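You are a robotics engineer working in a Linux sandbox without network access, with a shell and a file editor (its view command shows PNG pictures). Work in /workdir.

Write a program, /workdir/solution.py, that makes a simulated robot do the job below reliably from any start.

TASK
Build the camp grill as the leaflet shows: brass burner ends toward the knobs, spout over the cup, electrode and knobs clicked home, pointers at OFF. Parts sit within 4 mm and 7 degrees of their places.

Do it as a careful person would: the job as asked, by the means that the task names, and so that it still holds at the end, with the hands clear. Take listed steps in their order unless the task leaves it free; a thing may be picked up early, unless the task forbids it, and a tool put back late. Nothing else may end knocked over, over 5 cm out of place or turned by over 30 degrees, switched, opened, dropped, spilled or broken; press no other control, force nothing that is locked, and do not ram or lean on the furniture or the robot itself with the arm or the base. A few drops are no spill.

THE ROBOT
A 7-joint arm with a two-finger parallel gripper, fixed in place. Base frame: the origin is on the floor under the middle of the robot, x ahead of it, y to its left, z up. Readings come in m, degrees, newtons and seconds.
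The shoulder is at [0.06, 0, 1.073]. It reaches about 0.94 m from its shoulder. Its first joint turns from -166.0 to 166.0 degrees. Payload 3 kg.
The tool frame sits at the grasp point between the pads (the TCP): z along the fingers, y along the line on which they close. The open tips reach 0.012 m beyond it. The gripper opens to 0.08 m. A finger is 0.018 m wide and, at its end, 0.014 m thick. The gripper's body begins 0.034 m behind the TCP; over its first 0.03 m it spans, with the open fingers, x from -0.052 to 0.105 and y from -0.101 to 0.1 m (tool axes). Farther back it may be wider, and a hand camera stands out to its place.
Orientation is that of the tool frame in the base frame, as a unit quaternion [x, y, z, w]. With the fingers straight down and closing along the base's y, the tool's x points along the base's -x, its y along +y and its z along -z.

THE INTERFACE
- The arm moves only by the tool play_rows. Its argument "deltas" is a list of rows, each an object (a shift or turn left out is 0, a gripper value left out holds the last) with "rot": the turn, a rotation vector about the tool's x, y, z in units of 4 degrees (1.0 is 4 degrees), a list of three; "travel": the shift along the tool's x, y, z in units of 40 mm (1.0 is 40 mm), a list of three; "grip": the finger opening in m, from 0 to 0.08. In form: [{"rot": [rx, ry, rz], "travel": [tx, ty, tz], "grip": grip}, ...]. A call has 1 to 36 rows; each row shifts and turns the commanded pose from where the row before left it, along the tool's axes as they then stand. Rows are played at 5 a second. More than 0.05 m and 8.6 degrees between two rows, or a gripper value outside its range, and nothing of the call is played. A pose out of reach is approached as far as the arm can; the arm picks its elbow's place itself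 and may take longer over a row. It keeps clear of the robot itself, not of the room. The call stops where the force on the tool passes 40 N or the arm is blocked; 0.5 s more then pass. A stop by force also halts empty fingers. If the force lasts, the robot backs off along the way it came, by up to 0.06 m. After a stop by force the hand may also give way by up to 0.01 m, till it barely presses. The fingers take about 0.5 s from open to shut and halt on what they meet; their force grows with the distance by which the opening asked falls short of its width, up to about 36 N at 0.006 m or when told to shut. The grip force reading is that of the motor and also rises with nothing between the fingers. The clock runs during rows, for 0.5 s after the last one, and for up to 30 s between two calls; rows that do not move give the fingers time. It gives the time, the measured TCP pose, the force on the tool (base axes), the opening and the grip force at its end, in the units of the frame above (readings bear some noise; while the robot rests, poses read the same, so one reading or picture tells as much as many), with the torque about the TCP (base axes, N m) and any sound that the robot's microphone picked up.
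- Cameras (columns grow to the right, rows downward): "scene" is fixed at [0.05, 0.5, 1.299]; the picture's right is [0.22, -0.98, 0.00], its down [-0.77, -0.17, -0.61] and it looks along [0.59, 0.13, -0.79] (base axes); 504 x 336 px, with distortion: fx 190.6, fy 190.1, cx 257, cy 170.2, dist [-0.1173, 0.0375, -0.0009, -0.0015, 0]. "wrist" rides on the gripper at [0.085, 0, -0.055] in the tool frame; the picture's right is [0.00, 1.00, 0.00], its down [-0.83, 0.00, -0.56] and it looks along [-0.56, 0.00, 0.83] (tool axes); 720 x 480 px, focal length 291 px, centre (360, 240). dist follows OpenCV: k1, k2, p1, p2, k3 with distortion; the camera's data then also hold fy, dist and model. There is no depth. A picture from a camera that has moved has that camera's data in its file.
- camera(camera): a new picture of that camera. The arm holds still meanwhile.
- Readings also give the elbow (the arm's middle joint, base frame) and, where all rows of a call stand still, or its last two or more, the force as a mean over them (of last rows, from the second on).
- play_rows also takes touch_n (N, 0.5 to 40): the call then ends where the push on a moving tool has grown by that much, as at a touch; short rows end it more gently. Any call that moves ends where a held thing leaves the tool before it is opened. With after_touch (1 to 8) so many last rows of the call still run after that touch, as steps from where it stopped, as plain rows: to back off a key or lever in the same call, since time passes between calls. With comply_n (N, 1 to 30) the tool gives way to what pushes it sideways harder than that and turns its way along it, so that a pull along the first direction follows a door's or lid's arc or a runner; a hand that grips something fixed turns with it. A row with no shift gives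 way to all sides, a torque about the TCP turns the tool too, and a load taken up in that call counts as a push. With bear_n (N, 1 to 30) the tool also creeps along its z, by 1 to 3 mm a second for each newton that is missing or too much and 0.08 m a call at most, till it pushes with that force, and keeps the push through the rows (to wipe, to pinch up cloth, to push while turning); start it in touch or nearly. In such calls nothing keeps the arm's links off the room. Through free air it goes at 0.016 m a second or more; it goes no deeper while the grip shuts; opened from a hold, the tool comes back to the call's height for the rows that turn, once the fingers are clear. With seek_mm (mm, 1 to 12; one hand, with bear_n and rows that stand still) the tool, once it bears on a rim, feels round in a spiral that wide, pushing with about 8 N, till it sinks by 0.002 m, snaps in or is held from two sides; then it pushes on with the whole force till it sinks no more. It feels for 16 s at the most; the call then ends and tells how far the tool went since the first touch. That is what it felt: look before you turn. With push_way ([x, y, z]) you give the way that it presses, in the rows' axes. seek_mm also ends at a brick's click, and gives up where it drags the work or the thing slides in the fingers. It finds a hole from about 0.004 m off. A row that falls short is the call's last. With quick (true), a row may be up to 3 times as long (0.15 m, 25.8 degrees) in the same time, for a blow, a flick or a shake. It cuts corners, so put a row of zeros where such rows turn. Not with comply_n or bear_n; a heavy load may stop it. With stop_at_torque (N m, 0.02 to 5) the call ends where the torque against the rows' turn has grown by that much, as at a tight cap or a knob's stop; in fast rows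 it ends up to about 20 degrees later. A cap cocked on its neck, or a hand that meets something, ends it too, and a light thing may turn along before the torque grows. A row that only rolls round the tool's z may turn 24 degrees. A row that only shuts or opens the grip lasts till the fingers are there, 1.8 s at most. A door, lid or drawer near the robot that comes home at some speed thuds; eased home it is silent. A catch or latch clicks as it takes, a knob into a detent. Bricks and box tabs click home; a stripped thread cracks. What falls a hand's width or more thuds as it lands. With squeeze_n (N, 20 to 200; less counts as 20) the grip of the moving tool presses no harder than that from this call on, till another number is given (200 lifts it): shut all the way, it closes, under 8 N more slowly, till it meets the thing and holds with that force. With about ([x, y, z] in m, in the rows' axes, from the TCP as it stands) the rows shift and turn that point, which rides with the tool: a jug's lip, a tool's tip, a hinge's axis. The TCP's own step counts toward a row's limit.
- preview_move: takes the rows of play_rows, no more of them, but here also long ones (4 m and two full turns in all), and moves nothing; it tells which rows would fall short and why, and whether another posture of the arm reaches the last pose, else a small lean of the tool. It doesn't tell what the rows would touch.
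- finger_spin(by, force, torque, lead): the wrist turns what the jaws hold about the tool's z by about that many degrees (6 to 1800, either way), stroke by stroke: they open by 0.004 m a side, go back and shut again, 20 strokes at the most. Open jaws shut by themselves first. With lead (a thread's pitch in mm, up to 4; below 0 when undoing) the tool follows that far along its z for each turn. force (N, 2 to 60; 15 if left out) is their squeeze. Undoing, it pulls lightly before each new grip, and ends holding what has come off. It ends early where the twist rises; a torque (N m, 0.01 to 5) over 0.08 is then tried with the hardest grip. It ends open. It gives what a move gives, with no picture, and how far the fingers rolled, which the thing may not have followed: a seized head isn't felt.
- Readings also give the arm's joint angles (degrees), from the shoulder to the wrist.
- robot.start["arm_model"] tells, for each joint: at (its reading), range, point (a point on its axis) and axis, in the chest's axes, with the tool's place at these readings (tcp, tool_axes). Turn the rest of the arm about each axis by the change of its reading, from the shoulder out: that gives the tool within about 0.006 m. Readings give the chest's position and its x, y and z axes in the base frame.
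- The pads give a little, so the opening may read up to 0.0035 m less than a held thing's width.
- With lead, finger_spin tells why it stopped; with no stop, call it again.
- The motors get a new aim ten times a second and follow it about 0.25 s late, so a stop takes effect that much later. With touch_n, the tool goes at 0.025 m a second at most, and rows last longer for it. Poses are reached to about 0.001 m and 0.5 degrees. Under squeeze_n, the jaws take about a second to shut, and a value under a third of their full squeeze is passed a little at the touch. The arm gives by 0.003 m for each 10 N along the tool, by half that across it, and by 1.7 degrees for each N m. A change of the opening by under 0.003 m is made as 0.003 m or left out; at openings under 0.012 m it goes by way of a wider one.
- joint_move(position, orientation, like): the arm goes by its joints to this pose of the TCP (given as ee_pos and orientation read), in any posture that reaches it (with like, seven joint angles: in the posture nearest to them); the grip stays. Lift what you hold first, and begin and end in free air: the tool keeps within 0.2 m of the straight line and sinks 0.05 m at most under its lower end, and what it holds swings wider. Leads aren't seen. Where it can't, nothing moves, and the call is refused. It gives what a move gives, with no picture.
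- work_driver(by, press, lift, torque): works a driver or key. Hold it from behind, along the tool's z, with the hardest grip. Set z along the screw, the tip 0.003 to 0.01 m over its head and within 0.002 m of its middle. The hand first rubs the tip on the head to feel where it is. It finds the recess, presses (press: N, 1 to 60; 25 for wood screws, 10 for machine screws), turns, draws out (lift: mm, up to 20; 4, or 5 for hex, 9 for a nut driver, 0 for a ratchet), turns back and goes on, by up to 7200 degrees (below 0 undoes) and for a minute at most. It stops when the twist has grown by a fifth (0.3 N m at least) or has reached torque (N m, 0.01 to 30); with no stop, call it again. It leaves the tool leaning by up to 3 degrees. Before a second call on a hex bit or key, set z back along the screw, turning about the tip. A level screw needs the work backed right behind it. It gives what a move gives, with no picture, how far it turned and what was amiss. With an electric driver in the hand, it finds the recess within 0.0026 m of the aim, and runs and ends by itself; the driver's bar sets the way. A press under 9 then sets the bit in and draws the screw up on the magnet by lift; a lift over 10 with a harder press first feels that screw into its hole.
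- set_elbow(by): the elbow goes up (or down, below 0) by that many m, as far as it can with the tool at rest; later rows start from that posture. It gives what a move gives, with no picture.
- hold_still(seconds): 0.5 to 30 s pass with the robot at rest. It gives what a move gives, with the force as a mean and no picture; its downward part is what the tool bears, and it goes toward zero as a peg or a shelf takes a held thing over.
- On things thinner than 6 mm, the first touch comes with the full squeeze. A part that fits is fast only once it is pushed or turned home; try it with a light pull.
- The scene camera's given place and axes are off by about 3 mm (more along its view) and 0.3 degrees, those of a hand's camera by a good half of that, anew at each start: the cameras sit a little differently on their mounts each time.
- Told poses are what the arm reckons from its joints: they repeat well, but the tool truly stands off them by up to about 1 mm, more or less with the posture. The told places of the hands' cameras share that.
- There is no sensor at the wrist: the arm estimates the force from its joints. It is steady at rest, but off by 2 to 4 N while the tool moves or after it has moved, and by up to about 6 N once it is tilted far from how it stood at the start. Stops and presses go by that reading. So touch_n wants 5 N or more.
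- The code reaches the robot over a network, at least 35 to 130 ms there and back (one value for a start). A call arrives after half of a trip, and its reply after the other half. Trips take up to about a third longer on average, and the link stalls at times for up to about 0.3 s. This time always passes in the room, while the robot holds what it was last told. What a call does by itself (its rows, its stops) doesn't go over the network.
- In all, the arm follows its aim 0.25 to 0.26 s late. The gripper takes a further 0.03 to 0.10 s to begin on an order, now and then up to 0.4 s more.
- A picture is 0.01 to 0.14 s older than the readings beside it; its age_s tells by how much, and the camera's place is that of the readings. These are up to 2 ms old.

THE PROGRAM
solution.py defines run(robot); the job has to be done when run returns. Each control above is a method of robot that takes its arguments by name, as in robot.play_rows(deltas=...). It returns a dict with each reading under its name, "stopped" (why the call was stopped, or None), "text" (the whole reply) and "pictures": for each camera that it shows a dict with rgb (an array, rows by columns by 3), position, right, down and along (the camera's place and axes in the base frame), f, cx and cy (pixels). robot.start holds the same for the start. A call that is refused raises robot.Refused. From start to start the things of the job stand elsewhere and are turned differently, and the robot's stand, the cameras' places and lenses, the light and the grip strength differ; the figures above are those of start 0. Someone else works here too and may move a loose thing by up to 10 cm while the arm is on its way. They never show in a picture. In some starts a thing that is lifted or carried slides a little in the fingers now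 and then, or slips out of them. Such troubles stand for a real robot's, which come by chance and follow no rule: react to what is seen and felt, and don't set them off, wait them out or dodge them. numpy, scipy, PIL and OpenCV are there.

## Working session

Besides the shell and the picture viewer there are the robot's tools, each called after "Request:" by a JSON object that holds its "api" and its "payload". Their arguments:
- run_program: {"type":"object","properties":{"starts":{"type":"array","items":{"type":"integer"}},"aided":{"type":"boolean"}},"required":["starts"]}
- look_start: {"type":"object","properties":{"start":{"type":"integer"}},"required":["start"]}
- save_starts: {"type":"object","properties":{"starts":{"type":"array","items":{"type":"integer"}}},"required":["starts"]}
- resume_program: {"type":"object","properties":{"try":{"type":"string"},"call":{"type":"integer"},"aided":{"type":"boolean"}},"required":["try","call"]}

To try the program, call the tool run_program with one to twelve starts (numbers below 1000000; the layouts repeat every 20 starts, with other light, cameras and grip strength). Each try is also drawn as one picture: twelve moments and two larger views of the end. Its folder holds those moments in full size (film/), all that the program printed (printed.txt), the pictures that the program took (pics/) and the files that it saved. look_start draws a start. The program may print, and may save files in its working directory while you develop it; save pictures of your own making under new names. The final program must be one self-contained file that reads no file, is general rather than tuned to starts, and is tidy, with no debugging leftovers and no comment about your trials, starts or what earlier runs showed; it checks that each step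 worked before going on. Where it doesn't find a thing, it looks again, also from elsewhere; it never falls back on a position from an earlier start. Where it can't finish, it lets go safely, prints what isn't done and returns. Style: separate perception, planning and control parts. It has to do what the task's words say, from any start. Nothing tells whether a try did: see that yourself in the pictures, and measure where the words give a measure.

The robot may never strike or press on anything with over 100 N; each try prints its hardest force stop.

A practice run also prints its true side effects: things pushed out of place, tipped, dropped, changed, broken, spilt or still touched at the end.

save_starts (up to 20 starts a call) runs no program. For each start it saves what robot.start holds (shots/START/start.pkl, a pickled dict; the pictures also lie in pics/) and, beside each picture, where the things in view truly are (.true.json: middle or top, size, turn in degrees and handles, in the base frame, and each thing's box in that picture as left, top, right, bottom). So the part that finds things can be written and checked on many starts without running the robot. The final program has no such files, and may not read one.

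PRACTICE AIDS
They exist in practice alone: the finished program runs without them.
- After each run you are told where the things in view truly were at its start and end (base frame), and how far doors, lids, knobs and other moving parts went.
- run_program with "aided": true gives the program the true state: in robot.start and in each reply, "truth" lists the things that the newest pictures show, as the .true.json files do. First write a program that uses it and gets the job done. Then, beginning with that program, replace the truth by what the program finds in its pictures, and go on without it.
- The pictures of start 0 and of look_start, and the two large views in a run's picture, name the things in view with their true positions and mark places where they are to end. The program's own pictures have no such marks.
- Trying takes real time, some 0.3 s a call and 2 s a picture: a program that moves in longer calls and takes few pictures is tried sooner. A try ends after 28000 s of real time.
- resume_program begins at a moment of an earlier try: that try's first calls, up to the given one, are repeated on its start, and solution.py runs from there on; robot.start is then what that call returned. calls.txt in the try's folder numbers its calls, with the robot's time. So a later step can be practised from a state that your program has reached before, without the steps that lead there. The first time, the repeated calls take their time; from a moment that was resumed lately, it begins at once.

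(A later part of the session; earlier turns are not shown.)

```bash
cd /workdir && cat src/35_search.py src/40_world.py
```

```text
# ----------------------------------------------------------------------------
# Perception: searching a stretch of the table for a thing
# ----------------------------------------------------------------------------

class Overview:
    """Views laid flat on level planes over a square, to try a model at all its places at once."""

    DIRECTIONS = 18

    def __init__(self, views, centre, half_width, cell):
        self.views, self.cell = views, cell
        self.count = 2 * int(half_width / cell)
        self.corner = np.array(centre[:2]) - (self.count - 1) / 2 * cell
        self.masks = [self._clear_pixels(view) for view in views]
        self.layers = {}

    @staticmethod
    def _clear_pixels(view):
        mask = np.zeros(view.rgb.shape[:2], np.float32)
        mask[3:-16, 3:-3] = 1
        for shape, pose in view.riders:
            for corners in shape.corners:
                outline = cv2.convexHull(view.project(apply(view.tool @ pose, corners)).astype(np.int32))
                cv2.fillConvexPoly(mask, outline, 0)
        return cv2.erode(mask, np.ones((5, 5)))

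    def _flat(self, view, image, height, fineness):
        """The image on the level plane, with fineness pixels to a cell."""
        size = self.cell / fineness
        origin = self.corner - (self.cell - size) / 2
        plane = inverse(view.camera)[:3] @ [[size, 0, origin[0]], [0, size, origin[1]], [0, 0, height], [0, 0, 1]]
        lens = np.array([[view.focal, 0, view.centre[0]], [0, view.focal, view.centre[1]], [0, 0, 1]])
        flat = cv2.warpPerspective(image, lens @ plane, (self.count * fineness,) * 2,
                                   flags=cv2.INTER_LINEAR | cv2.WARP_INVERSE_MAP)
        if image.ndim == 2:
            steps = np.arange(self.count * fineness)
            flat *= plane[2, 0] * steps + plane[2, 1] * steps[:, None] + plane[2, 2] > 40
        return flat

    def _edges(self, view, height):
        """Edge strength, from 0 to 1, as a vector at twice the edge's angle."""
        flat = np.sqrt(self._flat(view, view.image, height, 2) + 10)
        dx, dy = (cv2.Sobel(flat, cv2.CV_32F, *order, scale=0.125) for order in ((1, 0), (0, 1)))
        xx, yy, xy = (cv2.transform(a * b, np.ones((1, 3))) for a, b in ((dx, dx), (dy, dy), (dx, dy)))
        vector = np.dstack([yy - xx, -2 * xy]) / (xx + yy + 0.15)[..., None]
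        return cv2.resize(cv2.GaussianBlur(vector, (0, 0), 1.0), (self.count,) * 2, interpolation=cv2.INTER_AREA)

    def layer(self, colour, height):
        """Maps of a colour, or of edges in each direction where colour is None, over all views."""
        if (colour, height) not in self.layers:
            total, weights = 0.0, 0.02
            for view, mask in zip(self.views, self.masks):
                weight = self._flat(view, mask, height, 1)[..., None]
                if not weight.any():
                    continue
                if colour is None:
                    found = self._edges(view, height)
                else:
                    found = view.lens.likeness(self._flat(view, view.image, height, 1) / view.gain, colour)[..., None]
                total, weights = total + weight * found, weights + weight
            mean = total / weights + np.zeros((self.count, self.count, 1 if colour else 2))
            if colour is None:
                angle = 2 * np.pi * np.arange(self.DIRECTIONS) / self.DIRECTIONS
                mean = mean @ [np.cos(angle), np.sin(angle)]
            self.layers[colour, height] = np.ascontiguousarray(mean.transpose(2, 0, 1), np.float32)
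        return self.layers[colour, height]

    def _probes(self, shape, rest):
        """What a thing at rest shows from above: (colour, point, edge angle, weight)."""
        eye = apply(inverse(rest), (0, 0, 1e4))
        points, tangents = shape.edges_from(eye)
        tangents = tangents @ rest[:3, :3].T
        keep = (np.abs(tangents[:, 2]) < 0.5) & ~shape.hides(eye, points)
        keep[:len(shape.fine)] &= ~shape.fine
        chosen = np.flatnonzero(keep)[::keep.sum() // 120 + 1]
        probes = [(None, apply(rest, points[k]), np.arctan2(tangents[k, 1], tangents[k, 0]), 2 / len(chosen))
                  for k in chosen]
        spots = {}
        for colour, points in shape.paints:
            for point in points[~shape.hides(eye, points, -0.8)]:
                spots.setdefault(colour, []).append(apply(rest, point))
        return probes + [(colour, point, 0.0, 1 / len(points) / len(spots))
                         for colour, points in spots.items() for point in points]

    def likely_poses(self, shape, rest, span, number):
        """The best few poses of a thing that lies as in rest, turned by up to span."""
        probes = self._probes(shape, rest)
        points = np.array([probe[1] for probe in probes])
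        heights = [int(4 * round(z / 4)) for z in points[:, 2]]
        radius = np.linalg.norm(points[:, :2], axis=1).max() / self.cell
        count = self.count
        best, best_yaw = np.full((count, count), -1.0, np.float32), np.zeros((count, count))
        for yaw in np.linspace(0, span, int(np.radians(span) * radius / 1.5) + 4, endpoint=False):
            score = np.zeros((count, count), np.float32)
            cells = np.round(apply(turn(z=yaw), points)[:, :2] / self.cell).astype(int)
            for (colour, _, angle, weight), (dx, dy), height in zip(probes, cells, heights):
                maps = self.layer(colour, height)
                found = maps[round((angle + np.radians(yaw)) / np.pi * len(maps)) % len(maps)]
                target = score[max(0, -dy):count - max(0, dy), max(0, -dx):count - max(0, dx)]
                target += np.float32(weight) * found[max(0, dy):count + min(0, dy), max(0, dx):count + min(0, dx)]
            best_yaw[score > best] = yaw
            best = np.maximum(best, score)
        rows, columns = np.nonzero(best >= cv2.dilate(best, np.ones((7, 7))))
        order = np.argsort(-best[rows, columns])[:number]
        return [planar(*(self.corner + self.cell * np.array([x, y])), 0, best_yaw[y, x]) @ rest
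                for y, x in zip(rows[order], columns[order])]


RESTING = (6, 6, 1.5, 0.1, 0.1, 4)


def overlap(shape, a, b):
    """Whether a thing at pose b would have its middle within one at pose a."""
    middle = apply(inverse(a) @ b, shape.middle)
    return bool(((middle > shape.hull.min(0) - 4) & (middle < shape.hull.max(0) + 4)).all())


def half_turned(shape, pose):
    pivot = shift(*apply(pose, shape.middle))
    return pivot @ turn(z=180) @ inverse(pivot) @ pose


def crowded(shape, pose, others):
    """Whether a thing at this pose would reach well into one of the others."""
    points = apply(pose, shape.middle + 0.8 * (shape.points - shape.middle))
    return any(other.touches(apply(inverse(place), points), -0.8) for other, place in others)


def ranked(views, kind, guesses, others, reach=4, inside=()):
    """The guesses fitted to the views, as (support, pose), best first and each place once.

    inside lists the shapes that the thing carries, with their poses in its frame.
    """
    found = []
    for pose in guesses:
        in_the_way = [*others, *((shape, pose @ place) for shape, place in inside)]
        pose = fit_pose(views, kind.shape, pose, RESTING, (reach, 4, 3, 2), in_the_way)
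        if not crowded(kind.shape, pose, others):
            found.append((support(views, kind.shape, pose, in_the_way), pose))
    distinct = []
    for quality, pose in sorted(found, key=lambda entry: -entry[0]):
        if not any(overlap(kind.shape, better, pose) for _, better in distinct):
            distinct.append((quality, pose))
    return distinct


def candidates(overview, kind, rests, others, number=6, inside=()):
    """Where in the overview a thing of this kind may be, lying as in one of the rests."""
    guesses = [pose for rest in rests for pose in overview.likely_poses(kind.shape, rest, kind.span, number)]
    if kind.span > 180:
        guesses += [half_turned(kind.shape, pose) for pose in guesses]
    return ranked(overview.views, kind, guesses, others, 2 * overview.cell, inside)


def resting_on(floor, shape, pose):
    """The pose, with the thing's middle over the origin and its lowest point at the height floor."""
    return shift(*-apply(pose, shape.middle)[:2], floor - apply(pose, shape.hull)[:, 2].min()) @ pose
# ----------------------------------------------------------------------------
# Perception: what stands where
# ----------------------------------------------------------------------------

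FOUND, STILL_THERE = 0.45, 0.35
HELD_FAST, SLID = (0.3, 0.2, 0.4, 0.15, 0.15, 0.2), (0.7, 0.3, 1.0, 0.7, 1.0, 0.5)
STANDING, ASKEW = (5, 5, 0.3, 0.05, 0.05, 4), (5, 5, 3, 3, 3, 4)
WORK_AREA = (400.0, 380.0), 620.0
GUARD_CLIPS = {LONG_GUARD: (PLATE_TRAY, [(0, 142)]), SHORT_GUARD: (BURNER_TRAY, [(-20, 142), (20, 105)])}
PACKED_IN = {PLATE: PLATE_TRAY, CUP: PLATE_TRAY, KNOB: PLATE_TRAY, ELECTRODE: PLATE_TRAY,
             SHIELD: BURNER_TRAY, BURNER: BURNER_TRAY}


@dataclass(eq=False)
class Thing:
    kind: Kind
    pose: np.ndarray
    seat: int = None            # the number of the kind's seat, once it is in place
    support: float = 0.0

    @property
    def middle(self):
        return apply(self.pose, self.kind.shape.middle)


class World:
    """The things on the table, as last seen."""

    def __init__(self):
        self.things = []

    def all(self, kind):
        return [thing for thing in self.things if thing.kind is kind]

    def one(self, kind):
        return next(iter(self.all(kind)), None)

    def loose(self, kind):
        return [thing for thing in self.all(kind) if thing.seat is None]

    def free_seats(self, kind):
        return [seat for seat in range(len(kind.seats)) if all(thing.seat != seat for thing in self.all(kind))]

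    def others(self, *left_out):
        return [(thing.kind.shape, thing.pose) for thing in self.things if thing not in left_out]

    def seat_pose(self, kind, seat):
        return self.one(FIREBOX).pose @ kind.seats[seat]

    def place(self, thing, pose):
        """Notes a thing's new pose; the parts in the firebox go along with it."""
        if thing.kind is FIREBOX:
            for part in self.things:
                if part.seat is not None:
                    part.pose = pose @ inverse(thing.pose) @ part.pose
        thing.pose = pose

    def refit(self, thing, views, reach=8):
        """Fits a thing anew near where it was last seen; tells whether it is there."""
        shape, others = thing.kind.shape, self.others(thing)
        guesses = [(thing.pose, 0.0)]
        if thing.kind.span > 180 and thing.seat is None and thing.kind.grips:
            guesses.append((half_turned(shape, thing.pose), 0.02))
        slacks = [(STANDING, 0.0)] + [(ASKEW, 0.12)] * bool(thing.kind.grips)
        found = []
        for (guess, handicap), (slack, doubt) in product(guesses, slacks):
            pose = fit_pose(views, shape, guess, slack, (reach, (reach + 3) / 2, 3, 2, 2), others)
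            found.append((support(views, shape, pose, others, 0.75) - doubt - handicap, pose))
        thing.support, pose = max(found, key=lambda entry: entry[0])
        if thing.support > STILL_THERE:
            self.place(thing, pose)
        return thing.support > STILL_THERE

    def _add(self, kind, found):
        for quality, pose in found:
            if quality > FOUND and len(self.all(kind)) < kind.count:
                if not any(overlap(kind.shape, thing.pose, pose) for thing in self.all(kind)):
                    self.things.append(Thing(kind, pose))

    def find_furnishings(self, views):
        """Finds the firebox, the leaflet and the two trays, whose closed ends face away from the robot."""
        overview = Overview(views, *WORK_AREA, 4.0)
        for kind in (FIREBOX, LEAFLET):
            if not self.all(kind):
                self._add(kind, candidates(overview, kind, [shift(z=TABLE_TOP)], self.others(), 4))
        kinds = [kind for kind in (PLATE_TRAY, BURNER_TRAY) if not self.all(kind)]
        options = [candidates(overview, kind, [shift(z=TABLE_TOP)], self.others(), 4) for kind in kinds]
        choices = [choice for choice in product(*options)
                   if len(choice) < 2 or not overlap(PLATE_TRAY.shape, choice[0][1], choice[1][1])]
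        best = max(choices, key=lambda choice: sum(quality for quality, _ in choice), default=())
        for kind, (quality, pose) in zip(kinds, best):
            self._add(kind, [(quality + 0.1, pose if pose[:2, 1] @ pose[:2, 3] > 0 else pose @ turn(z=180))])

    def find_parts(self, views):
        """Looks for the parts that are missing, in and round the trays they are packed in."""
        for kind, (tray, clips) in GUARD_CLIPS.items():
            if self.all(tray) and len(self.all(kind)) < kind.count:
                guesses = [self.one(tray).pose @ shift(x, y, TRAY_FLOOR) for x, y in clips]
                self._add(kind, ranked(views, kind, guesses, self.others()))
        overviews = {tray: Overview(views, self.one(tray).pose[:3, 3], 300, 2.0)
                     for tray in (PLATE_TRAY, BURNER_TRAY) if self.all(tray)}
        for kind, tray in PACKED_IN.items():
            if tray in overviews and len(self.all(kind)) < kind.count:
                rests = [raised(rest, TABLE_TOP + TRAY_FLOOR) for rest in kind.rests]
                self._add(kind, candidates(overviews[tray], kind, rests, self.others()))

    def missing(self):
        return [kind for kind in ORDER if len(self.all(kind)) < kind.count]

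    def in_view(self, thing, views):
        count = edge_support(views, thing.kind.shape, thing.pose, self.others(thing))[1]
        return count > min(len(thing.kind.shape.points) / 2, 150)

    def find_moved(self, thing, views):
        """Looks for the firebox, a tray or the leaflet round where it stood; tells whether it was found."""
        parts = [part for part in self.things if part.seat is not None and thing.kind is FIREBOX]
        inside = [(part.kind.shape, inverse(thing.pose) @ part.pose) for part in parts]
        others = self.others(thing, *parts) if thing.kind is FIREBOX else []
        found = candidates(Overview(views, thing.pose[:3, 3], 360, 3.0), thing.kind, [shift(z=TABLE_TOP)], others,
                           inside=inside)
        found = [(quality, pose) for quality, pose in found if gap(pose, thing.pose)[0] < 160 and quality > STILL_THERE]
        if found:
            pose = found[0][1]
            self.place(thing, pose @ turn(z=180 * (thing.kind.span == 180 and gap(pose, thing.pose)[1] > 90)))
        return bool(found)

    def find_stray(self, kind, views, centre, half_width):
        """Looks for a part that may lie any way up on whatever is near."""
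        levels = {TABLE_TOP + 2} | {thing.pose[2, 3] + top for thing in self.things for top in thing.kind.tops
                                    if np.abs(thing.middle - centre)[:2].max() < half_width + 100}
        floors = [level for level in sorted(levels) if not any(0 < level - other < 4 for other in levels)]
        overview = Overview(views, centre, half_width, 2.0)
        rests = [resting_on(floor, kind.shape, rest) for floor in floors for rest in (*kind.rests, *kind.tumbles)]
        self._add(kind, candidates(overview, kind, rests, self.others(), 3))

    def take_stock(self, views):
        """Checks all that the views show. Parts that are gone are forgotten, and those knocked askew are loose."""
        for thing in sorted(self.things, key=lambda thing: bool(thing.kind.grips)):
            if self.in_view(thing, views) and not self.refit(thing, views):
                if thing.kind.grips:
                    self.things.remove(thing)
                else:
                    self.find_moved(thing, views)
            elif thing.seat is not None and not self.sits_well(thing):
                thing.seat = None

    def sits_well(self, thing):
        shape, seat = thing.kind.shape, self.seat_pose(thing.kind, thing.seat)
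        angle = min(gap(thing.pose, pose)[1] for pose in turned_alike(thing.kind, seat, 2))
        return np.linalg.norm(thing.middle - apply(seat, shape.middle)) < 3 and angle < 5


def find_in_hand(view, shape, expected):
    """How well the picture bears out a held thing, and its pose in the tool frame. It may have slid."""
    down = -view.tool[2, :3] * (1, 0, 1)
    slides = [*(shift(*way * down) for way in (-2, 0, 2, 4, 6, 9, 12)),
              *(turn(y=angle) for angle in (-8, -4, 4, 8)), *(turn(x=angle) for angle in (-4, 4))]
    found = []
    for guess, slack, doubt in [(expected, HELD_FAST, 0.0), *((slide @ expected, SLID, 0.1) for slide in slides)]:
        pose = fit_pose([view], shape, view.tool @ guess, slack, (4, 4, 3, 2, 2), pivot=view.tool)
        found.append((support([view], shape, pose, colourless=0.75) - doubt, inverse(view.tool) @ pose))
    return max(found, key=lambda entry: entry[0])
```

```bash
cd /workdir && cat src/50_kinematics.py src/55_relief.py src/60_planner.py
```

```text
# ----------------------------------------------------------------------------
# Planning: the arm's kinematics
# ----------------------------------------------------------------------------

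class Kinematics:
    """The arm as seven turning axes; works on many postures at once."""

    def __init__(self, model, chest):
        self.zero = np.array(model["at"], float)
        self.low, self.high = np.array(model["range"], float).T
        self.axes = unit(model["axis"])
        self.anchors = 1000 * (np.array(model["point"]) + chest)
        rotation = Rotation.from_matrix(np.array(model["tool_axes"]).T).as_matrix()
        self.home = frame(rotation, 1000 * (np.array(model["tcp"]) + chest))
        self.cross = np.cross(np.eye(3)[None], self.axes[:, None])

    def forward(self, joints):
        """Tool poses, and a point on each joint's axis with its direction."""
        angles = np.radians(np.atleast_2d(joints) - self.zero)
        rotation = np.tile(np.eye(3), (len(angles), 1, 1))
        position = np.zeros((len(angles), 3))
        anchors, axes = [], []
        for k in range(7):
            anchors.append(rotation @ self.anchors[k] + position)
            axes.append(rotation @ self.axes[k])
            angle = angles[:, k, None, None]
            cross = self.cross[k]
            rotation = rotation @ (np.eye(3) + np.sin(angle) * cross + (1 - np.cos(angle)) * (cross @ cross))
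            position = anchors[-1] - rotation @ self.anchors[k]
        poses = np.tile(np.eye(4), (len(angles), 1, 1))
        poses[:, :3, :3] = rotation @ self.home[:3, :3]
        poses[:, :3, 3] = rotation @ self.home[:3, 3] + position
        return poses, np.stack(anchors, 1), np.stack(axes, 1)

    def refine(self, targets, joints, steps=40, margin=3.0):
        """Joint angles for the targets near the given ones, and how far each falls short."""
        targets, joints = np.asarray(targets), np.array(joints, float)
        for step in range(steps + 1):
            poses, anchors, axes = self.forward(joints)
            swing = Rotation.from_matrix(targets[:, :3, :3] @ poses[:, :3, :3].transpose(0, 2, 1)).as_rotvec()
            error = np.c_[(targets[:, :3, 3] - poses[:, :3, 3]) / 300, swing]
            if step == steps:
                return joints, 300 * np.linalg.norm(error, axis=1)
            jacobian = np.concatenate([np.cross(axes, poses[:, None, :3, 3] - anchors) / 300, axes], 2)
            room = np.minimum(joints - self.low, self.high - joints) - margin
            give = np.clip(room / 15, 0.05, 1.0)[:, :, None] * jacobian
            solver = give @ np.linalg.inv(jacobian.transpose(0, 2, 1) @ give + 1e-3 * np.eye(6))
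            wish = np.zeros_like(joints)
            if step < steps - 10:
                wish[:, 2] = -0.3 * np.radians(joints[:, 2])
                wish += np.radians(np.clip(self.low + 25 - joints, 0, None) - np.clip(joints - self.high + 25, 0, None))
            change = wish + (solver @ (error - (wish[:, None] @ jacobian)[:, 0])[:, :, None])[:, :, 0]
            change /= np.maximum(1, np.abs(change).max(1, keepdims=True) / 0.35)
            joints = np.clip(joints + np.degrees(change), self.low + margin, self.high - margin)

    def solve(self, targets):
        """Elbow-up postures for the targets, and how far each falls short."""
        targets = np.asarray(targets)
        offset = targets[:, :3, 3] - 200 * targets[:, :3, 2] - self.anchors[0]
        seeds = np.tile([0.0, 15, 0, 115, 0, 50, 0], (len(targets), 1))
        seeds[:, 0] = np.degrees(np.arctan2(offset[:, 1], offset[:, 0]))
        heading = np.degrees(np.arctan2(-targets[:, 0, 1], targets[:, 1, 1]))
        middle = (self.low[6] + self.high[6]) / 2
        seeds[:, 6] = np.clip(middle + wrap(seeds[:, 0] - heading - middle), self.low[6] + 5, self.high[6] - 5)
        return self.refine(targets, seeds)

    def strain(self, joints):
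        """Zero for an easy posture; grows near the joints' ends and at full stretch."""
        room = np.minimum(joints - self.low, self.high - joints)
        cramped = (np.clip(1 - room / 20, 0, None) ** 2).sum(-1)
        stretched = np.clip((55 - joints[..., 3]) / 20, 0, None) ** 2
        return cramped + stretched + 0.3 * (joints[..., 2] / 60) ** 2 + 0.1 * (joints[..., 6] / 180) ** 2
# ----------------------------------------------------------------------------
# Planning: free space above the table
# ----------------------------------------------------------------------------

class Relief:
    """How high things stand over each square mm. What is above it can also leave straight up."""

    BORDER = 90

    def __init__(self, things, heading):
        local = [(shape, turn(z=-heading) @ pose) for shape, pose in things]
        outline = np.vstack([apply(pose, shape.hull) for shape, pose in local])[:, :2]
        corner = outline.min(0) - self.BORDER
        self.to_map = shift(*-corner) @ turn(z=-heading)
        heights = np.full((outline.max(0) + self.BORDER - corner).astype(int), TABLE_TOP, np.float32)
        for shape, pose in things:
            for planes, corners in zip(shape.planes, shape.corners):
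                self._stamp(heights, planes @ inverse(self.to_map @ pose), apply(self.to_map @ pose, corners))
        self.maps = {0: heights}

    @staticmethod
    def _stamp(heights, planes, corners):
        low, high = np.floor(corners.min(0)).astype(int), np.ceil(corners.max(0)).astype(int) + 1
        x, y = np.ogrid[low[0]:high[0], low[1]:high[1]]
        top, bottom = corners[:, 2].max() + 0 * (x + y), corners[:, 2].min() + 0 * (x + y)
        for a, b, c, d in planes:
            level = (0.3 * np.hypot(a, b) - d - a * x - b * y) / (c if abs(c) > 1e-6 else 1e-6)
            top, bottom = (np.minimum(top, level), bottom) if c > -1e-6 else (top, np.maximum(bottom, level))
        patch = heights[low[0]:high[0], low[1]:high[1]]
        patch[:] = np.maximum(patch, np.where(top >= bottom, top, 0))

    def room(self, poses, points, *margins):
        """For each margin and pose, how far the points stay above things widened by that margin."""
        for margin in margins:
            if margin not in self.maps:
                self.maps[margin] = cv2.dilate(self.maps[0], np.ones((2 * margin + 1,) * 2, np.uint8))
        poses, points = (self.to_map @ np.reshape(poses, (-1, 4, 4))).astype(np.float32), np.float32(points).T
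        rows, columns = self.maps[0].shape
        rooms = []
        for some in np.array_split(poses, len(poses) * points.shape[1] // 200000 + 1):
            x, y, z = (some[:, :3, :3] @ points + some[:, :3, 3:]).transpose(1, 0, 2)
            cells = np.clip(x + 0.5, 0, rows - 1).astype(int) * columns + np.clip(y + 0.5, 0, columns - 1).astype(int)
            rooms.append([(z - self.maps[margin].ravel()[cells]).min(1) for margin in margins])
        return np.hstack(rooms)
# ----------------------------------------------------------------------------
# Planning: grips, viewpoints and routes
# ----------------------------------------------------------------------------

RELEASE_GAP = 3.5
FINGER_PLAY = {14: 0.0, 9: 0.2, 5: 0.6, 3: 1.2}     # spare opening before a grip, and its cost


@dataclass
class Plan:
    """How to take a part and which of the targets to put it at, or else the way to slide it free."""
    grip: Grip
    opening: float
    cost: float
    target: int = None
    way: list = None


def heading_of(tool):
    return np.degrees(np.arctan2(-tool[0, 1], tool[1, 1]))


def spread(toll, start):
    """The least sum of tolls from the start to each cell of a grid."""
    distance = np.full(toll.shape, np.inf)
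    distance[start] = 0
    for _ in range(max(toll.shape)):
        distance = np.minimum(distance, minimum_filter(distance, 3) + toll)
        for axis in range(toll.ndim):
            distance = np.minimum(distance, minimum_filter(distance, np.eye(toll.ndim, dtype=int)[axis] * 2 + 1) + 0.7 * toll)
    return distance


def trace_back(distance, end):
    """The cells from the start to the end."""
    way = [np.array(end)]
    while distance[tuple(way[0])] > 0:
        near = np.clip(way[0] + grid_of(*[(-1, 0, 1)] * distance.ndim).astype(int), 0, np.array(distance.shape) - 1)
        way.insert(0, near[distance[tuple(near.T)].argmin()])
    return way


class Planner:
    """Chooses tool poses that the arm reaches and that keep the hand clear of things."""

    def __init__(self, kinematics, world):
        self.kinematics, self.world = kinematics, world
        self.hand, self.coarse_hand = hand_shape().skin(4), hand_shape().skin(14)
        self.shut_fingers = finger_shape(0.1).skin(2)

    def relief(self, *left_out):
        return Relief(self.world.others(*left_out), yaw_of(self.world.one(FIREBOX).pose))

    def fingers(self, opening):
        return self.shut_fingers + np.sign(self.shut_fingers[:, 1:2]) * (0, opening / 2, 0)

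    def body(self, opening, load=None):
        """Points on all that travels with the tool; load is a shape with its pose in the tool frame."""
        points = [self.coarse_hand, self.fingers(opening)[::12]]
        return np.vstack(points + ([apply(load[1], load[0].skin(12))] if load else []))

    def finger_risk(self, relief, poses, opening):
        rooms = relief.room(poses, self.fingers(opening), 0, 1, 2, 4)
        return np.where(rooms[0] < 0.4, np.inf, np.dot((1.0, 0.6, 0.3), np.array(rooms[1:]) < 0.4))

    def hand_risk(self, relief, poses):
        near, far = relief.room(poses, self.hand, 2, 7)
        return np.where(near < 1.5, np.inf, np.clip(1 - far / 8, 0, 1))

    def effort(self, relief, poses):
        """Postures for the poses and their strain, which is endless where the arm can't go."""
        joints, short = self.kinematics.solve(poses)
        _, anchors, _ = self.kinematics.forward(joints)
        blocked = short > 0.5
        for share in (0.0, 0.3, 0.6):
            link = anchors[:, 4] + share * (anchors[:, 3] - anchors[:, 4])
            blocked |= relief.room([shift(*point) for point in link], [(0, 0, 0)], 70)[0] < 75
        return joints, np.where(blocked, np.inf, self.kinematics.strain(joints))

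    def _rate(self, relief, poses, costs, steepest):
        """Adds the hand's risk and the arm's strain to the costs; also gives the postures."""
        costs = np.where(-poses[:, 2, 2] < np.cos(np.radians(steepest)), np.inf, costs)
        joints = np.zeros((len(poses), 7))
        for measure in ("hand", "arm"):
            good = np.isfinite(costs)
            if good.any() and measure == "hand":
                costs[good] += self.hand_risk(relief, poses[good])
            elif good.any():
                joints[good], strain = self.effort(relief, poses[good])
                costs[good] += strain + self.effort(relief, shift(z=70) @ poses[good])[1]
        return costs, joints

    def usable(self, thing, grips):
        """The grips that keep the hand off the thing itself and come from above as it now lies."""
        return [grip for grip in grips if (thing.pose @ grip.tool)[2, 2] < -0.7
                and not thing.kind.shape.touches(apply(grip.tool, self.hand), 3)]

    def plans(self, thing, targets, steepest=50, relief=None):
        """The ways to take the thing and to put it at one of the target poses, best first."""
        relief, grips = relief or self.relief(thing), self.usable(thing, thing.kind.grips)
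        if not grips:
            return []
        picks = np.array([thing.pose @ grip.tool for grip in grips])
        options = np.array([[self.finger_risk(relief, [pick], grip.width + play)[0] + cost
                             for play, cost in FINGER_PLAY.items()] for grip, pick in zip(grips, picks)])
        options[np.isinf(options[:, -1])] = np.inf
        openings = np.array(list(FINGER_PLAY))[options.argmin(1)] + [grip.width for grip in grips]
        costs, pick_joints = self._rate(relief, picks, options.min(1) + [grip.cost for grip in grips], 50)
        pairs = list(product(np.flatnonzero(np.isfinite(costs)), range(len(targets))))
        if not pairs:
            return []
        places = np.array([targets[target] @ grips[k].tool for k, target in pairs])
        totals = [costs[k] + self.finger_risk(relief, [place], grips[k].width + RELEASE_GAP)[0]
                  for (k, _), place in zip(pairs, places)]
        totals, place_joints = self._rate(relief, places, totals, steepest)
        totals += np.abs(place_joints - pick_joints[[k for k, _ in pairs]])[:, 4:].sum(1) / 300
        return [Plan(grips[pairs[n][0]], openings[pairs[n][0]], totals[n], pairs[n][1])
                for n in np.argsort(totals) if np.isfinite(totals[n])]

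    def slide(self, thing, targets, steepest=50):
        """For a hemmed-in thing: where to press on it, and its way to a place where it can be gripped."""
        relief, shape = self.relief(thing), thing.kind.shape
        presses = self.usable(thing, thing.kind.presses)
        length = np.ptp(shape.hull, axis=0).max()
        steps = np.arange(-30, 31) * np.clip(length / 25, 2, 3.5)
        turns = np.arange(-90, 91, 10) if length < 60 else np.zeros(1)      # long things don't turn along
        size = (len(turns), len(steps), len(steps))
        poses = np.repeat([shift(*thing.middle) @ turn(z=angle) @ shift(*-thing.middle) @ thing.pose
                           for angle in turns], len(steps) ** 2, axis=0)
        poses[:, :2, 3] += np.tile(grid_of(steps, steps), (len(turns), 1))
        skin = shape.skin(length / 16) + 2 * thing.pose[2, :3]
        rubbing = np.dot((60, 6, 1), np.array(relief.room(poses, skin, 0, 1, 4)) < 0)
        moves = (poses - thing.pose) @ [*shape.middle, 1]
        near = (rubbing < 60) | (np.linalg.norm(moves, axis=1) < 6)
        start, ways = tuple(np.array(size) // 2), []
        for press in sorted(presses, key=lambda press: press.cost):
            toll = np.full(len(poses), np.inf)
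            clear = relief.room(poses[near] @ press.tool, self.body(press.width), 2)[0] > 0
            toll[near] = np.where(clear, 1 + rubbing[near], np.inf)
            toll = toll.reshape(size) + np.abs(turns)[:, None, None] / 90
            if not np.isfinite(toll[start] + self._rate(relief, (thing.pose @ press.tool)[None], [0.0], 50)[0][0]):
                continue
            distance = spread(toll, start)
            behind = moves[:, :2] @ (thing.middle - (thing.pose @ press.tool)[:3, 3])[:2] > -1
            reached = np.flatnonzero(np.isfinite(distance.ravel()) & (rubbing < 6) & behind)
            total = distance.ravel()[reached] + self._cramp(relief, thing, poses[reached])
            for end in reached[np.argsort(total)[:40:8]]:
                if self.plans(Thing(thing.kind, poses[end]), targets, steepest, relief):
                    way = trace_back(distance, np.unravel_index(end, size))
                    way = [inverse(thing.pose) @ poses[np.ravel_multi_index(cell, size)] for cell in way]
                    ways.append(Plan(press, press.width, total[reached == end][0], way=way))
                    break
            if len(ways) > 1:
                break
        return min(ways, key=lambda plan: plan.cost, default=None)

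    def _cramp(self, relief, thing, poses):
        """For each pose of the thing, how little room its easiest grips would have."""
        best = np.full(len(poses), np.inf)
        for grip in sorted(self.usable(thing, thing.kind.grips), key=lambda grip: grip.cost)[:3]:
            rooms = relief.room(poses @ grip.tool, self.body(grip.width + 5), 1, 3, 6, 10)
            best = np.minimum(best, np.dot((1000, 40, 15, 5), np.array(rooms) < 0.3))
        return best

    def best_plan(self, thing, targets, steepest):
        """A roomy grip if there is one; else a slide; else any grip."""
        plan = next(iter(self.plans(thing, targets, steepest)), None)
        if plan is None or plan.opening < plan.grip.width + 5:
            return self.slide(thing, targets, steepest) or plan
        return plan

    def viewpoint(self, point, distance, heading, body, pitch=-12):
        """A free tool pose with the point in clear view, as near as may be to the wishes."""
        relief = self.relief()
        ray = NOMINAL_MOUNT[:3, :3] @ unit((0, -0.15, 1))
        wishes = grid_of(np.arange(-180, 180, 15), (0, -15, 15, 30), (0, 30, 70, 120))
        poses = np.array([shift(*point) @ tool_down(heading + turned, pitch + leaned)
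                          @ shift(*(-NOMINAL_MOUNT[:3, 3] - (distance + back) * ray)) for turned, leaned, back in wishes])
        costs = np.abs(wishes) @ (1 / 45, 1 / 25, 1 / 40) + self.effort(relief, poses)[1]
        costs[relief.room(poses, body, 15)[0] < 15] = np.inf
        return poses[costs.argmin()] if np.isfinite(costs.min()) else None

    def routes(self, start, joints, goal, body, relief):
        """Ways from start to goal, lowest first: straight up, across above all things, straight down."""
        goal_joints = self.kinematics.solve([goal])[0][0]
        expected = (goal_joints - joints) @ (1, 0, 1, 0, 0, 0, -1)
        swing = expected + wrap(heading_of(goal) - heading_of(start) - expected)
        unswung = frame(turn(z=-swing)[:3, :3] @ goal[:3, :3], goal[:3, 3])
        distance, angle = gap(start, unswung)
        shares = np.linspace(0, 1, int(np.clip(max(distance / 20, (angle + abs(swing)) / 8), 2, 30)) + 1)
        inward = unit((self.kinematics.anchors[0] - (start + goal)[:3, 3] / 2) * (1, 1, 0))
        routes = []
        for bow in (0, 80, -80, 160):
            poses = np.array([blend(start, unswung, share) for share in shares])
            poses[:, :3, :3] = [turn(z=share * swing)[:3, :3] for share in shares] @ poses[:, :3, :3]
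            poses[:, :3, 3] += np.outer(bow * np.sin(np.pi * shares), inward)
            lack = 12 - relief.room(poses, body, 15)[0]
            level = np.where(lack > 0, poses[:, 2, 3] + lack, 0).max()
            poses[:, 2, 3] = np.maximum(poses[:, 2, 3], level)
            routes.append((poses[:, 2, 3].mean() + abs(bow) / 3, list(poses)))
        return [poses for _, poses in sorted(routes, key=lambda route: route[0])]
```

```bash
cd /workdir && cat src/70_arm.py src/75_scout.py src/80_hands.py src/90_job.py
```

```text
# ----------------------------------------------------------------------------
# Control: the robot's tools in mm and degrees
# ----------------------------------------------------------------------------

class Trouble(Exception):
    """A step did not go as it should."""


class Dropped(Trouble):
    """The held thing left the fingers."""


def row_between(a, b):
    twist = to_twist(inverse(a) @ b)
    return {"travel": (twist[:3] / 40).tolist(), "rot": (twist[3:] / 4).tolist()}


class Arm:
    """Moves the tool along poses, works the fingers and takes pictures."""

    def __init__(self, robot):
        self.robot = robot
        self.kinematics = Kinematics(robot.start["arm_model"], robot.start["chest position"])
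        self.lens = Lens()
        self.camera_offsets = []
        self.clicks = 0
        self._note(robot.start)

    def _note(self, reply):
        self.reply = reply
        rotation = Rotation.from_quat(reply["orientation"]).as_matrix()
        self.pose = frame(rotation, 1000 * np.array(reply["ee_pos"]))
        self.joints = np.array(reply["joint angles"], float)
        self.opening = 1000 * reply["gripper_width"]
        self.force = np.array(reply["contact_force"], float)
        self.stopped = reply["stopped"]
        self.clicks += any(sound in str(reply.get("heard")) for sound in ("click", "snap"))

    def play(self, rows, **options):
        """Plays the rows; tells whether they ran to their end."""
        for first in range(0, len(rows), 36):
            self._note(self.robot.play_rows(deltas=rows[first:first + 36], **options))
            if "left the tool" in str(self.stopped):
                raise Dropped("a part slipped from the fingers")
            if self.stopped:
                return False
        return True

    def rows(self, poses, step, start=None):
        """Rows of at most step mm through the poses."""
        rows, last = [], self.pose if start is None else start
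        for pose in poses:
            distance, angle = gap(last, pose)
            count = int(max(distance / step, angle / 8.3)) + 1
            between = [blend(last, pose, k / count) for k in range(count + 1)]
            rows += [row_between(a, b) for a, b in zip(between[:-1], between[1:])]
            last = pose
        return rows

    def move(self, pose, step=20.0, **options):
        return self.play(self.rows([pose], step), **options)

    def can_follow(self, poses):
        rows = [row_between(a, b) for a, b in zip([self.pose, *poses], poses)]
        return "row" not in str(self.robot.preview_move(deltas=rows).get("would fall short"))

    def take_route(self, route, goal):
        """Up to the route, along it and down to the goal, with a pause at each corner."""
        rise, fall = (abs(a[2, 3] - b[2, 3]) > 3 for a, b in ((self.pose, route[0]), (route[-1], goal)))
        return self.play(self.rows(route[:1], 18) + [{}] * int(rise) + self.rows(route[1:], 35, route[0])
                         + [{}] * int(fall) + self.rows([goal], 18, route[-1]))

    def raise_elbow(self):
        self._note(self.robot.set_elbow(by=0.25))

    def set_fingers(self, opening, **options):
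        self.play([{"grip": float(np.clip(opening, 0, 80)) / 1000}], **options)

    def rest(self, seconds=0.5):
        self._note(self.robot.hold_still(seconds=seconds))

    def look(self):
        """A wrist picture. Its camera data tell the tool's pose more finely than the readings."""
        self.rest()
        picture = self.robot.camera(camera="wrist")["pictures"]["wrist"]
        axes = np.array([picture["right"], picture["down"], picture["along"]]).T
        camera = frame(Rotation.from_matrix(axes).as_matrix(), 1000 * np.array(picture["position"]))
        tool = camera @ inverse(NOMINAL_MOUNT)
        self.camera_offsets.append(tool[:3, 3] - self.pose[:3, 3])
        self.pose = shift(*-np.mean(self.camera_offsets, 0)) @ tool
        return View(picture, self.pose, self.opening, self.lens)
# ----------------------------------------------------------------------------
# Control: travelling and looking
# ----------------------------------------------------------------------------

SHOULDER = np.array([60.0, 0.0, 0.0])
SURVEY_SPOTS = ((12, 400), (12, 570), (45, 570), (78, 570), (78, 400), (45, 400))    # bearing, range
SURVEY_HEIGHT = 1080.0


def camera_at(position, heading, pitch):
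    """The tool pose that has the camera at this position."""
    return shift(*position) @ tool_down(heading, pitch) @ shift(*-NOMINAL_MOUNT[:3, 3])


def bearing(angle):
    return turn(z=angle)[:3, 0]


class Gone(Trouble):
    """A thing is not where it was last seen."""

    def __init__(self, thing):
        super().__init__(f"the {thing.kind.name} is not where it was")
        self.thing = thing


class Scout:
    """Takes the tool and its load through free air, and keeps the world up to date."""

    def __init__(self, arm, world, planner):
        self.arm, self.world, self.planner = arm, world, planner
        self.load, self.hold = None, None       # the held thing and its pose in the tool frame

    def body(self):
        return self.planner.body(self.arm.opening, self.load and (self.load.kind.shape, self.hold))

    def travel(self, goal):
        arm = self.arm
        for route in self.planner.routes(arm.pose, arm.joints, goal, self.body(), self.planner.relief()):
            if arm.can_follow([*route, goal]):
                if not arm.take_route(route, goal) or gap(arm.pose, goal)[0] > 10:
                    raise Trouble("the arm was stopped on its way")
                if abs(arm.joints[2]) > 20:
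                    arm.raise_elbow()
                return
        raise Trouble("the arm found no way")

    def look(self):
        """A picture; with a load, it also tells how that now sits in the fingers."""
        view = self.arm.look()
        if self.load:
            self.load.support, hold = find_in_hand(view, self.load.kind.shape, self.hold)
            if self.load.support > 0.25:
                self.hold = hold
            view.riders.append((self.load.kind.shape, self.hold))
        return view

    def survey(self):
        """Pictures of the whole table from above."""
        views = []
        for angle, distance in SURVEY_SPOTS:
            pose = camera_at(SHOULDER + distance * bearing(angle) + SURVEY_HEIGHT * UP, angle, -15)
            if self.world.all(FIREBOX):
                self.travel(pose)
            elif not self.arm.move(pose, 35):
                raise Trouble("the arm was stopped on its way")
            views.append(self.look())
        return views

    def get_bearings(self):
        """Finds all things for the first time, and the camera's true place with the firebox's help."""
        arm, world = self.arm, self.world
        arm.set_fingers(80)
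        arm.move(raised(arm.pose, max(0, 1050 - arm.pose[2, 3])))
        views = self.survey()
        table = [SHOULDER + distance * bearing(angle) + TABLE_TOP * UP
                 for angle, distance in grid_of(np.arange(5, 85, 1.5), np.arange(400, 750, 15))]
        arm.lens.white = table_white(views, np.array(table))
        world.find_furnishings(views)
        if not world.all(FIREBOX):
            raise Trouble("the firebox was not found")
        firebox = world.one(FIREBOX)
        close = []
        for heading in (215, 135, 45, -45):
            self.travel(camera_at(firebox.middle - 70 * bearing(heading) + 215 * UP, heading, -12))
            close.append(self.look())
        firebox.pose = calibrate([views[2], views[5], *close], FIREBOX.shape, firebox.pose)
        for thing in world.things:
            if thing is not firebox:
                thing.pose = fit_pose(views, thing.kind.shape, thing.pose, RESTING, others=world.others(thing))
        world.find_parts(views)

    def look_round(self, point, distance, turns):
        """Pictures of a point from several sides."""
        views, heading = [], np.degrees(np.arctan2(point[1], point[0] - SHOULDER[0]))
        for angle in turns:
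            pose = self.planner.viewpoint(point, distance, heading + angle, self.body())
            if pose is not None:
                self.travel(pose)
                views.append(self.look())
        return views

    def confirm(self, thing, views):
        if not self.world.refit(thing, views):
            raise Gone(thing)

    def follow_firebox(self):
        """Checks that the firebox is where it was, and looks for it if it is not; tells whether it was."""
        firebox, views = self.world.one(FIREBOX), [self.look()]
        if self.world.refit(firebox, views):
            return True
        self.arm.move(raised(self.arm.pose, 60))
        views.append(self.look())
        if not self.world.find_moved(firebox, views) and not self.world.find_moved(firebox, self.survey()):
            raise Trouble("the firebox was not found again")
        return False

    def track_down(self, point):
        """Brings the world up to date round a point, and over the whole table if a part is still missing."""
        world = self.world
        views = self.look_round(point, 220, (0, -75, 75))
        world.take_stock(views)
        for kind in world.missing():
            world.find_stray(kind, views, point, 230)
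        if world.missing():
            views = self.survey()
            world.take_stock(views)
            world.find_furnishings(views)
            world.find_parts(views)
            for kind in world.missing():
                world.find_stray(kind, views, np.array([*WORK_AREA[0], 0]), 500)
# ----------------------------------------------------------------------------
# Control: taking, sliding and putting
# ----------------------------------------------------------------------------

class Handler:
    """Takes parts and puts them into the firebox."""

    def __init__(self, scout):
        self.scout = scout
        self.arm, self.world, self.planner = scout.arm, scout.world, scout.planner

    def sink(self, goal, heights, touch=7):
        """Goes down in stages, each of which takes out the error left; stops at a touch."""
        for height in heights:
            way = self.arm.pose[2, 3] - goal[2, 3] - height
            if not self.arm.move(raised(goal, height), np.clip(way / 6, 1.2, 5), touch_n=touch):
                break
        return self.arm.pose[2, 3] - goal[2, 3]

    def rise(self, height):
        self.arm.play(self.arm.rows([raised(self.arm.pose, min(height, 15))], 4)
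                      + self.arm.rows([raised(self.arm.pose, height)], 12, raised(self.arm.pose, min(height, 15))))

    def aim_at(self, thing, places, steepest):
        """Looks at the thing from ever closer; ends above it, with the plan for it."""
        views = []
        for height in (100, 35):
            targets = [self.world.one(FIREBOX).pose @ place for place in places]
            plan = self.planner.best_plan(thing, targets, steepest)
            if plan is None:
                raise Trouble(f"the {thing.kind.name} can't be gripped where it lies")
            self.scout.travel(raised(thing.pose @ plan.grip.tool, height))
            views.append(self.scout.look())
            self.scout.confirm(thing, views)
        if np.any(np.greater(gap(self.arm.pose, raised(thing.pose @ plan.grip.tool, 35)), 8)):
            raise Trouble(f"the {thing.kind.name} lies otherwise than it seemed")
        return plan

    def slide(self, thing, plan):
        """Draws the thing along the plan's way with the fingertips resting on it."""
        arm, press = self.arm, thing.pose @ plan.grip.tool
        arm.set_fingers(plan.opening)
        if abs(self.sink(press, (12, 4, -5), 5)) < 3.5:
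            offset = arm.pose[2, 3] - press[2, 3]
            way = [raised(thing.pose @ step @ plan.grip.tool, offset) for step in plan.way[1:]]
            arm.play(arm.rows(way, 6), bear_n=6)
            thing.pose = raised(arm.pose, -offset) @ inverse(plan.grip.tool)
        self.rise(40)
        arm.set_fingers(80)

    def take(self, thing, places, steepest=50):
        """Picks the thing up so that it can go to one of the places; tells to which."""
        arm, scout = self.arm, self.scout
        arm.set_fingers(80)
        for _ in range(3):
            plan = self.aim_at(thing, places, steepest)
            if plan.way is None:
                break
            self.slide(thing, plan)
        else:
            raise Trouble(f"the {thing.kind.name} did not slide free")
        arm.set_fingers(plan.opening)
        self.sink(thing.pose @ plan.grip.tool, (14, 6))
        unloaded = arm.force[2]
        if self.sink(thing.pose @ plan.grip.tool, (0,)) > 2:
            raise Trouble(f"the fingers met something beside the {thing.kind.name}")
        if arm.stopped or arm.force[2] - unloaded > 2:
            arm.move(raised(arm.pose, 1.5))
        arm.set_fingers(0, squeeze_n=thing.kind.squeeze)
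        arm.rest()
        if not -4 < arm.opening - plan.grip.width < 2.5:
            raise Trouble(f"the fingers missed the {thing.kind.name}")
        hold = inverse(arm.pose) @ thing.pose
        centred = inverse(plan.grip.tool)
        scout.load, scout.hold = thing, shift(*(hold - centred)[:3, 3] * (1, 0, 1)) @ centred
        self.world.things.remove(thing)
        self.grip = plan.grip
        self.rise(30)
        scout.look()
        return plan.target

    def tool_for(self, place):
        return self.world.one(FIREBOX).pose @ place @ inverse(self.scout.hold)

    def put(self, place, entry, push=0):
        """Brings the held part to a place in the firebox and lets go of it there."""
        arm, scout = self.arm, self.scout
        top = max(apply(thing.pose, thing.kind.shape.hull)[:, 2].max() for thing in self.world.things
                  if thing.kind is FIREBOX or thing.seat is not None)
        hover = max(entry + 30, top + 15 - TABLE_TOP - place[2, 3])
        for _ in range(4):
            scout.travel(raised(self.tool_for(place), hover))
            if not scout.follow_firebox():
                continue
            self.sink(self.tool_for(place), (entry + 18, entry + 10))
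            self.world.refit(self.world.one(FIREBOX), [scout.look()], 4)
            if self.insert(self.tool_for(place), entry, push):
                return self.release()
            self.rise(entry + 10)
        raise Trouble(f"the {scout.load.kind.name} did not go in")

    def insert(self, goal, entry, push):
        """Lowers the part into its seat, feeling round if it meets a rim; tells whether it is home."""
        arm, clicks = self.arm, self.arm.clicks
        if self.sink(goal, (entry + 5, entry + 1, 3, -5)) > max(entry - 3, 3.5):
            arm.play([{}] * 8, bear_n=push or 8, seek_mm=3)
        if push and arm.clicks == clicks:
            arm.play([{}] * 8, bear_n=push)
        self.short = arm.pose[2, 3] - goal[2, 3]
        return self.short < 3 and (not push or arm.clicks > clicks)

    def put_back(self):
        """Sets the held part down where it came from."""
        goal = self.scout.load.pose @ inverse(self.scout.hold)
        self.scout.travel(raised(goal, 35))
        self.sink(goal, (12, 4, -8))
        self.release()

    def release(self):
        arm, scout = self.arm, self.scout
        thing, scout.load = scout.load, None
        thing.pose = arm.pose @ scout.hold
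        self.world.things.append(thing)
        arm.set_fingers(self.grip.width + RELEASE_GAP + 1.5)
        self.rise(60)
        arm.set_fingers(80)
# ----------------------------------------------------------------------------
# The job
# ----------------------------------------------------------------------------

MOST_TROUBLES = 12


class Job:
    def __init__(self, robot):
        self.arm, self.world = Arm(robot), World()
        self.planner = Planner(self.arm.kinematics, self.world)
        self.scout = Scout(self.arm, self.world, self.planner)
        self.handler = Handler(self.scout)

    def stand_up(self, electrode):
        """Stands the lying electrode in a post, where it can be gripped from above."""
        places = [pose for x, y in POSTS for pose in turned_alike(ELECTRODE, shift(x, y, POST_TOP - 9.5))]
        self.handler.put(places[self.handler.take(electrode, places, 95)], 9)

    def install(self, kind):
        world = self.world
        if not world.loose(kind):
            raise Trouble(f"no {kind.name} was found")
        if kind is ELECTRODE and tilt_of(world.one(kind).pose) > 45:
            self.stand_up(world.one(kind))
        seats, places = zip(*[(seat, pose) for seat in world.free_seats(kind)
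                              for pose in turned_alike(kind, kind.seats[seat])])
        targets = [world.one(FIREBOX).pose @ place for place in places]
        thing = min(world.loose(kind), key=lambda thing: min(
            (plan.cost for plan in self.planner.plans(thing, targets)), default=np.inf))
        choice = self.handler.take(thing, places)
        self.handler.put(places[choice], kind.entry, kind.push)
        view = self.scout.look()
        world.refit(world.one(FIREBOX), [view], 4)
        self.scout.confirm(thing, [view])
        thing.seat = seats[choice]
        if not world.sits_well(thing):
            thing.seat = None
            raise Trouble(f"the {kind.name} does not sit right")
        print(f"{kind.name} in place")

    def recover(self, trouble):
        """Empties the hand, gets clear and finds out anew how things stand."""
        arm, scout = self.arm, self.scout
        point = trouble.thing.middle if isinstance(trouble, Gone) else np.array([*arm.pose[:2, 3], TABLE_TOP + 20])
        if isinstance(trouble, Dropped):
            scout.load = None
        if scout.load:
            self.handler.put_back()
        else:
            arm.set_fingers(arm.opening + 4)
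            self.handler.rise(40)
            arm.set_fingers(80)
        scout.track_down(point)

    def undone(self):
        return [kind for kind in ORDER if self.world.free_seats(kind)]

    def build(self):
        self.scout.get_bearings()
        trouble = None
        for _ in range(MOST_TROUBLES):
            try:
                if trouble:
                    self.recover(trouble)
                while self.undone():
                    self.install(self.undone()[0])
                return
            except Trouble as error:
                print(error)
                trouble = error


def run(robot):
    Job(robot).build()
```

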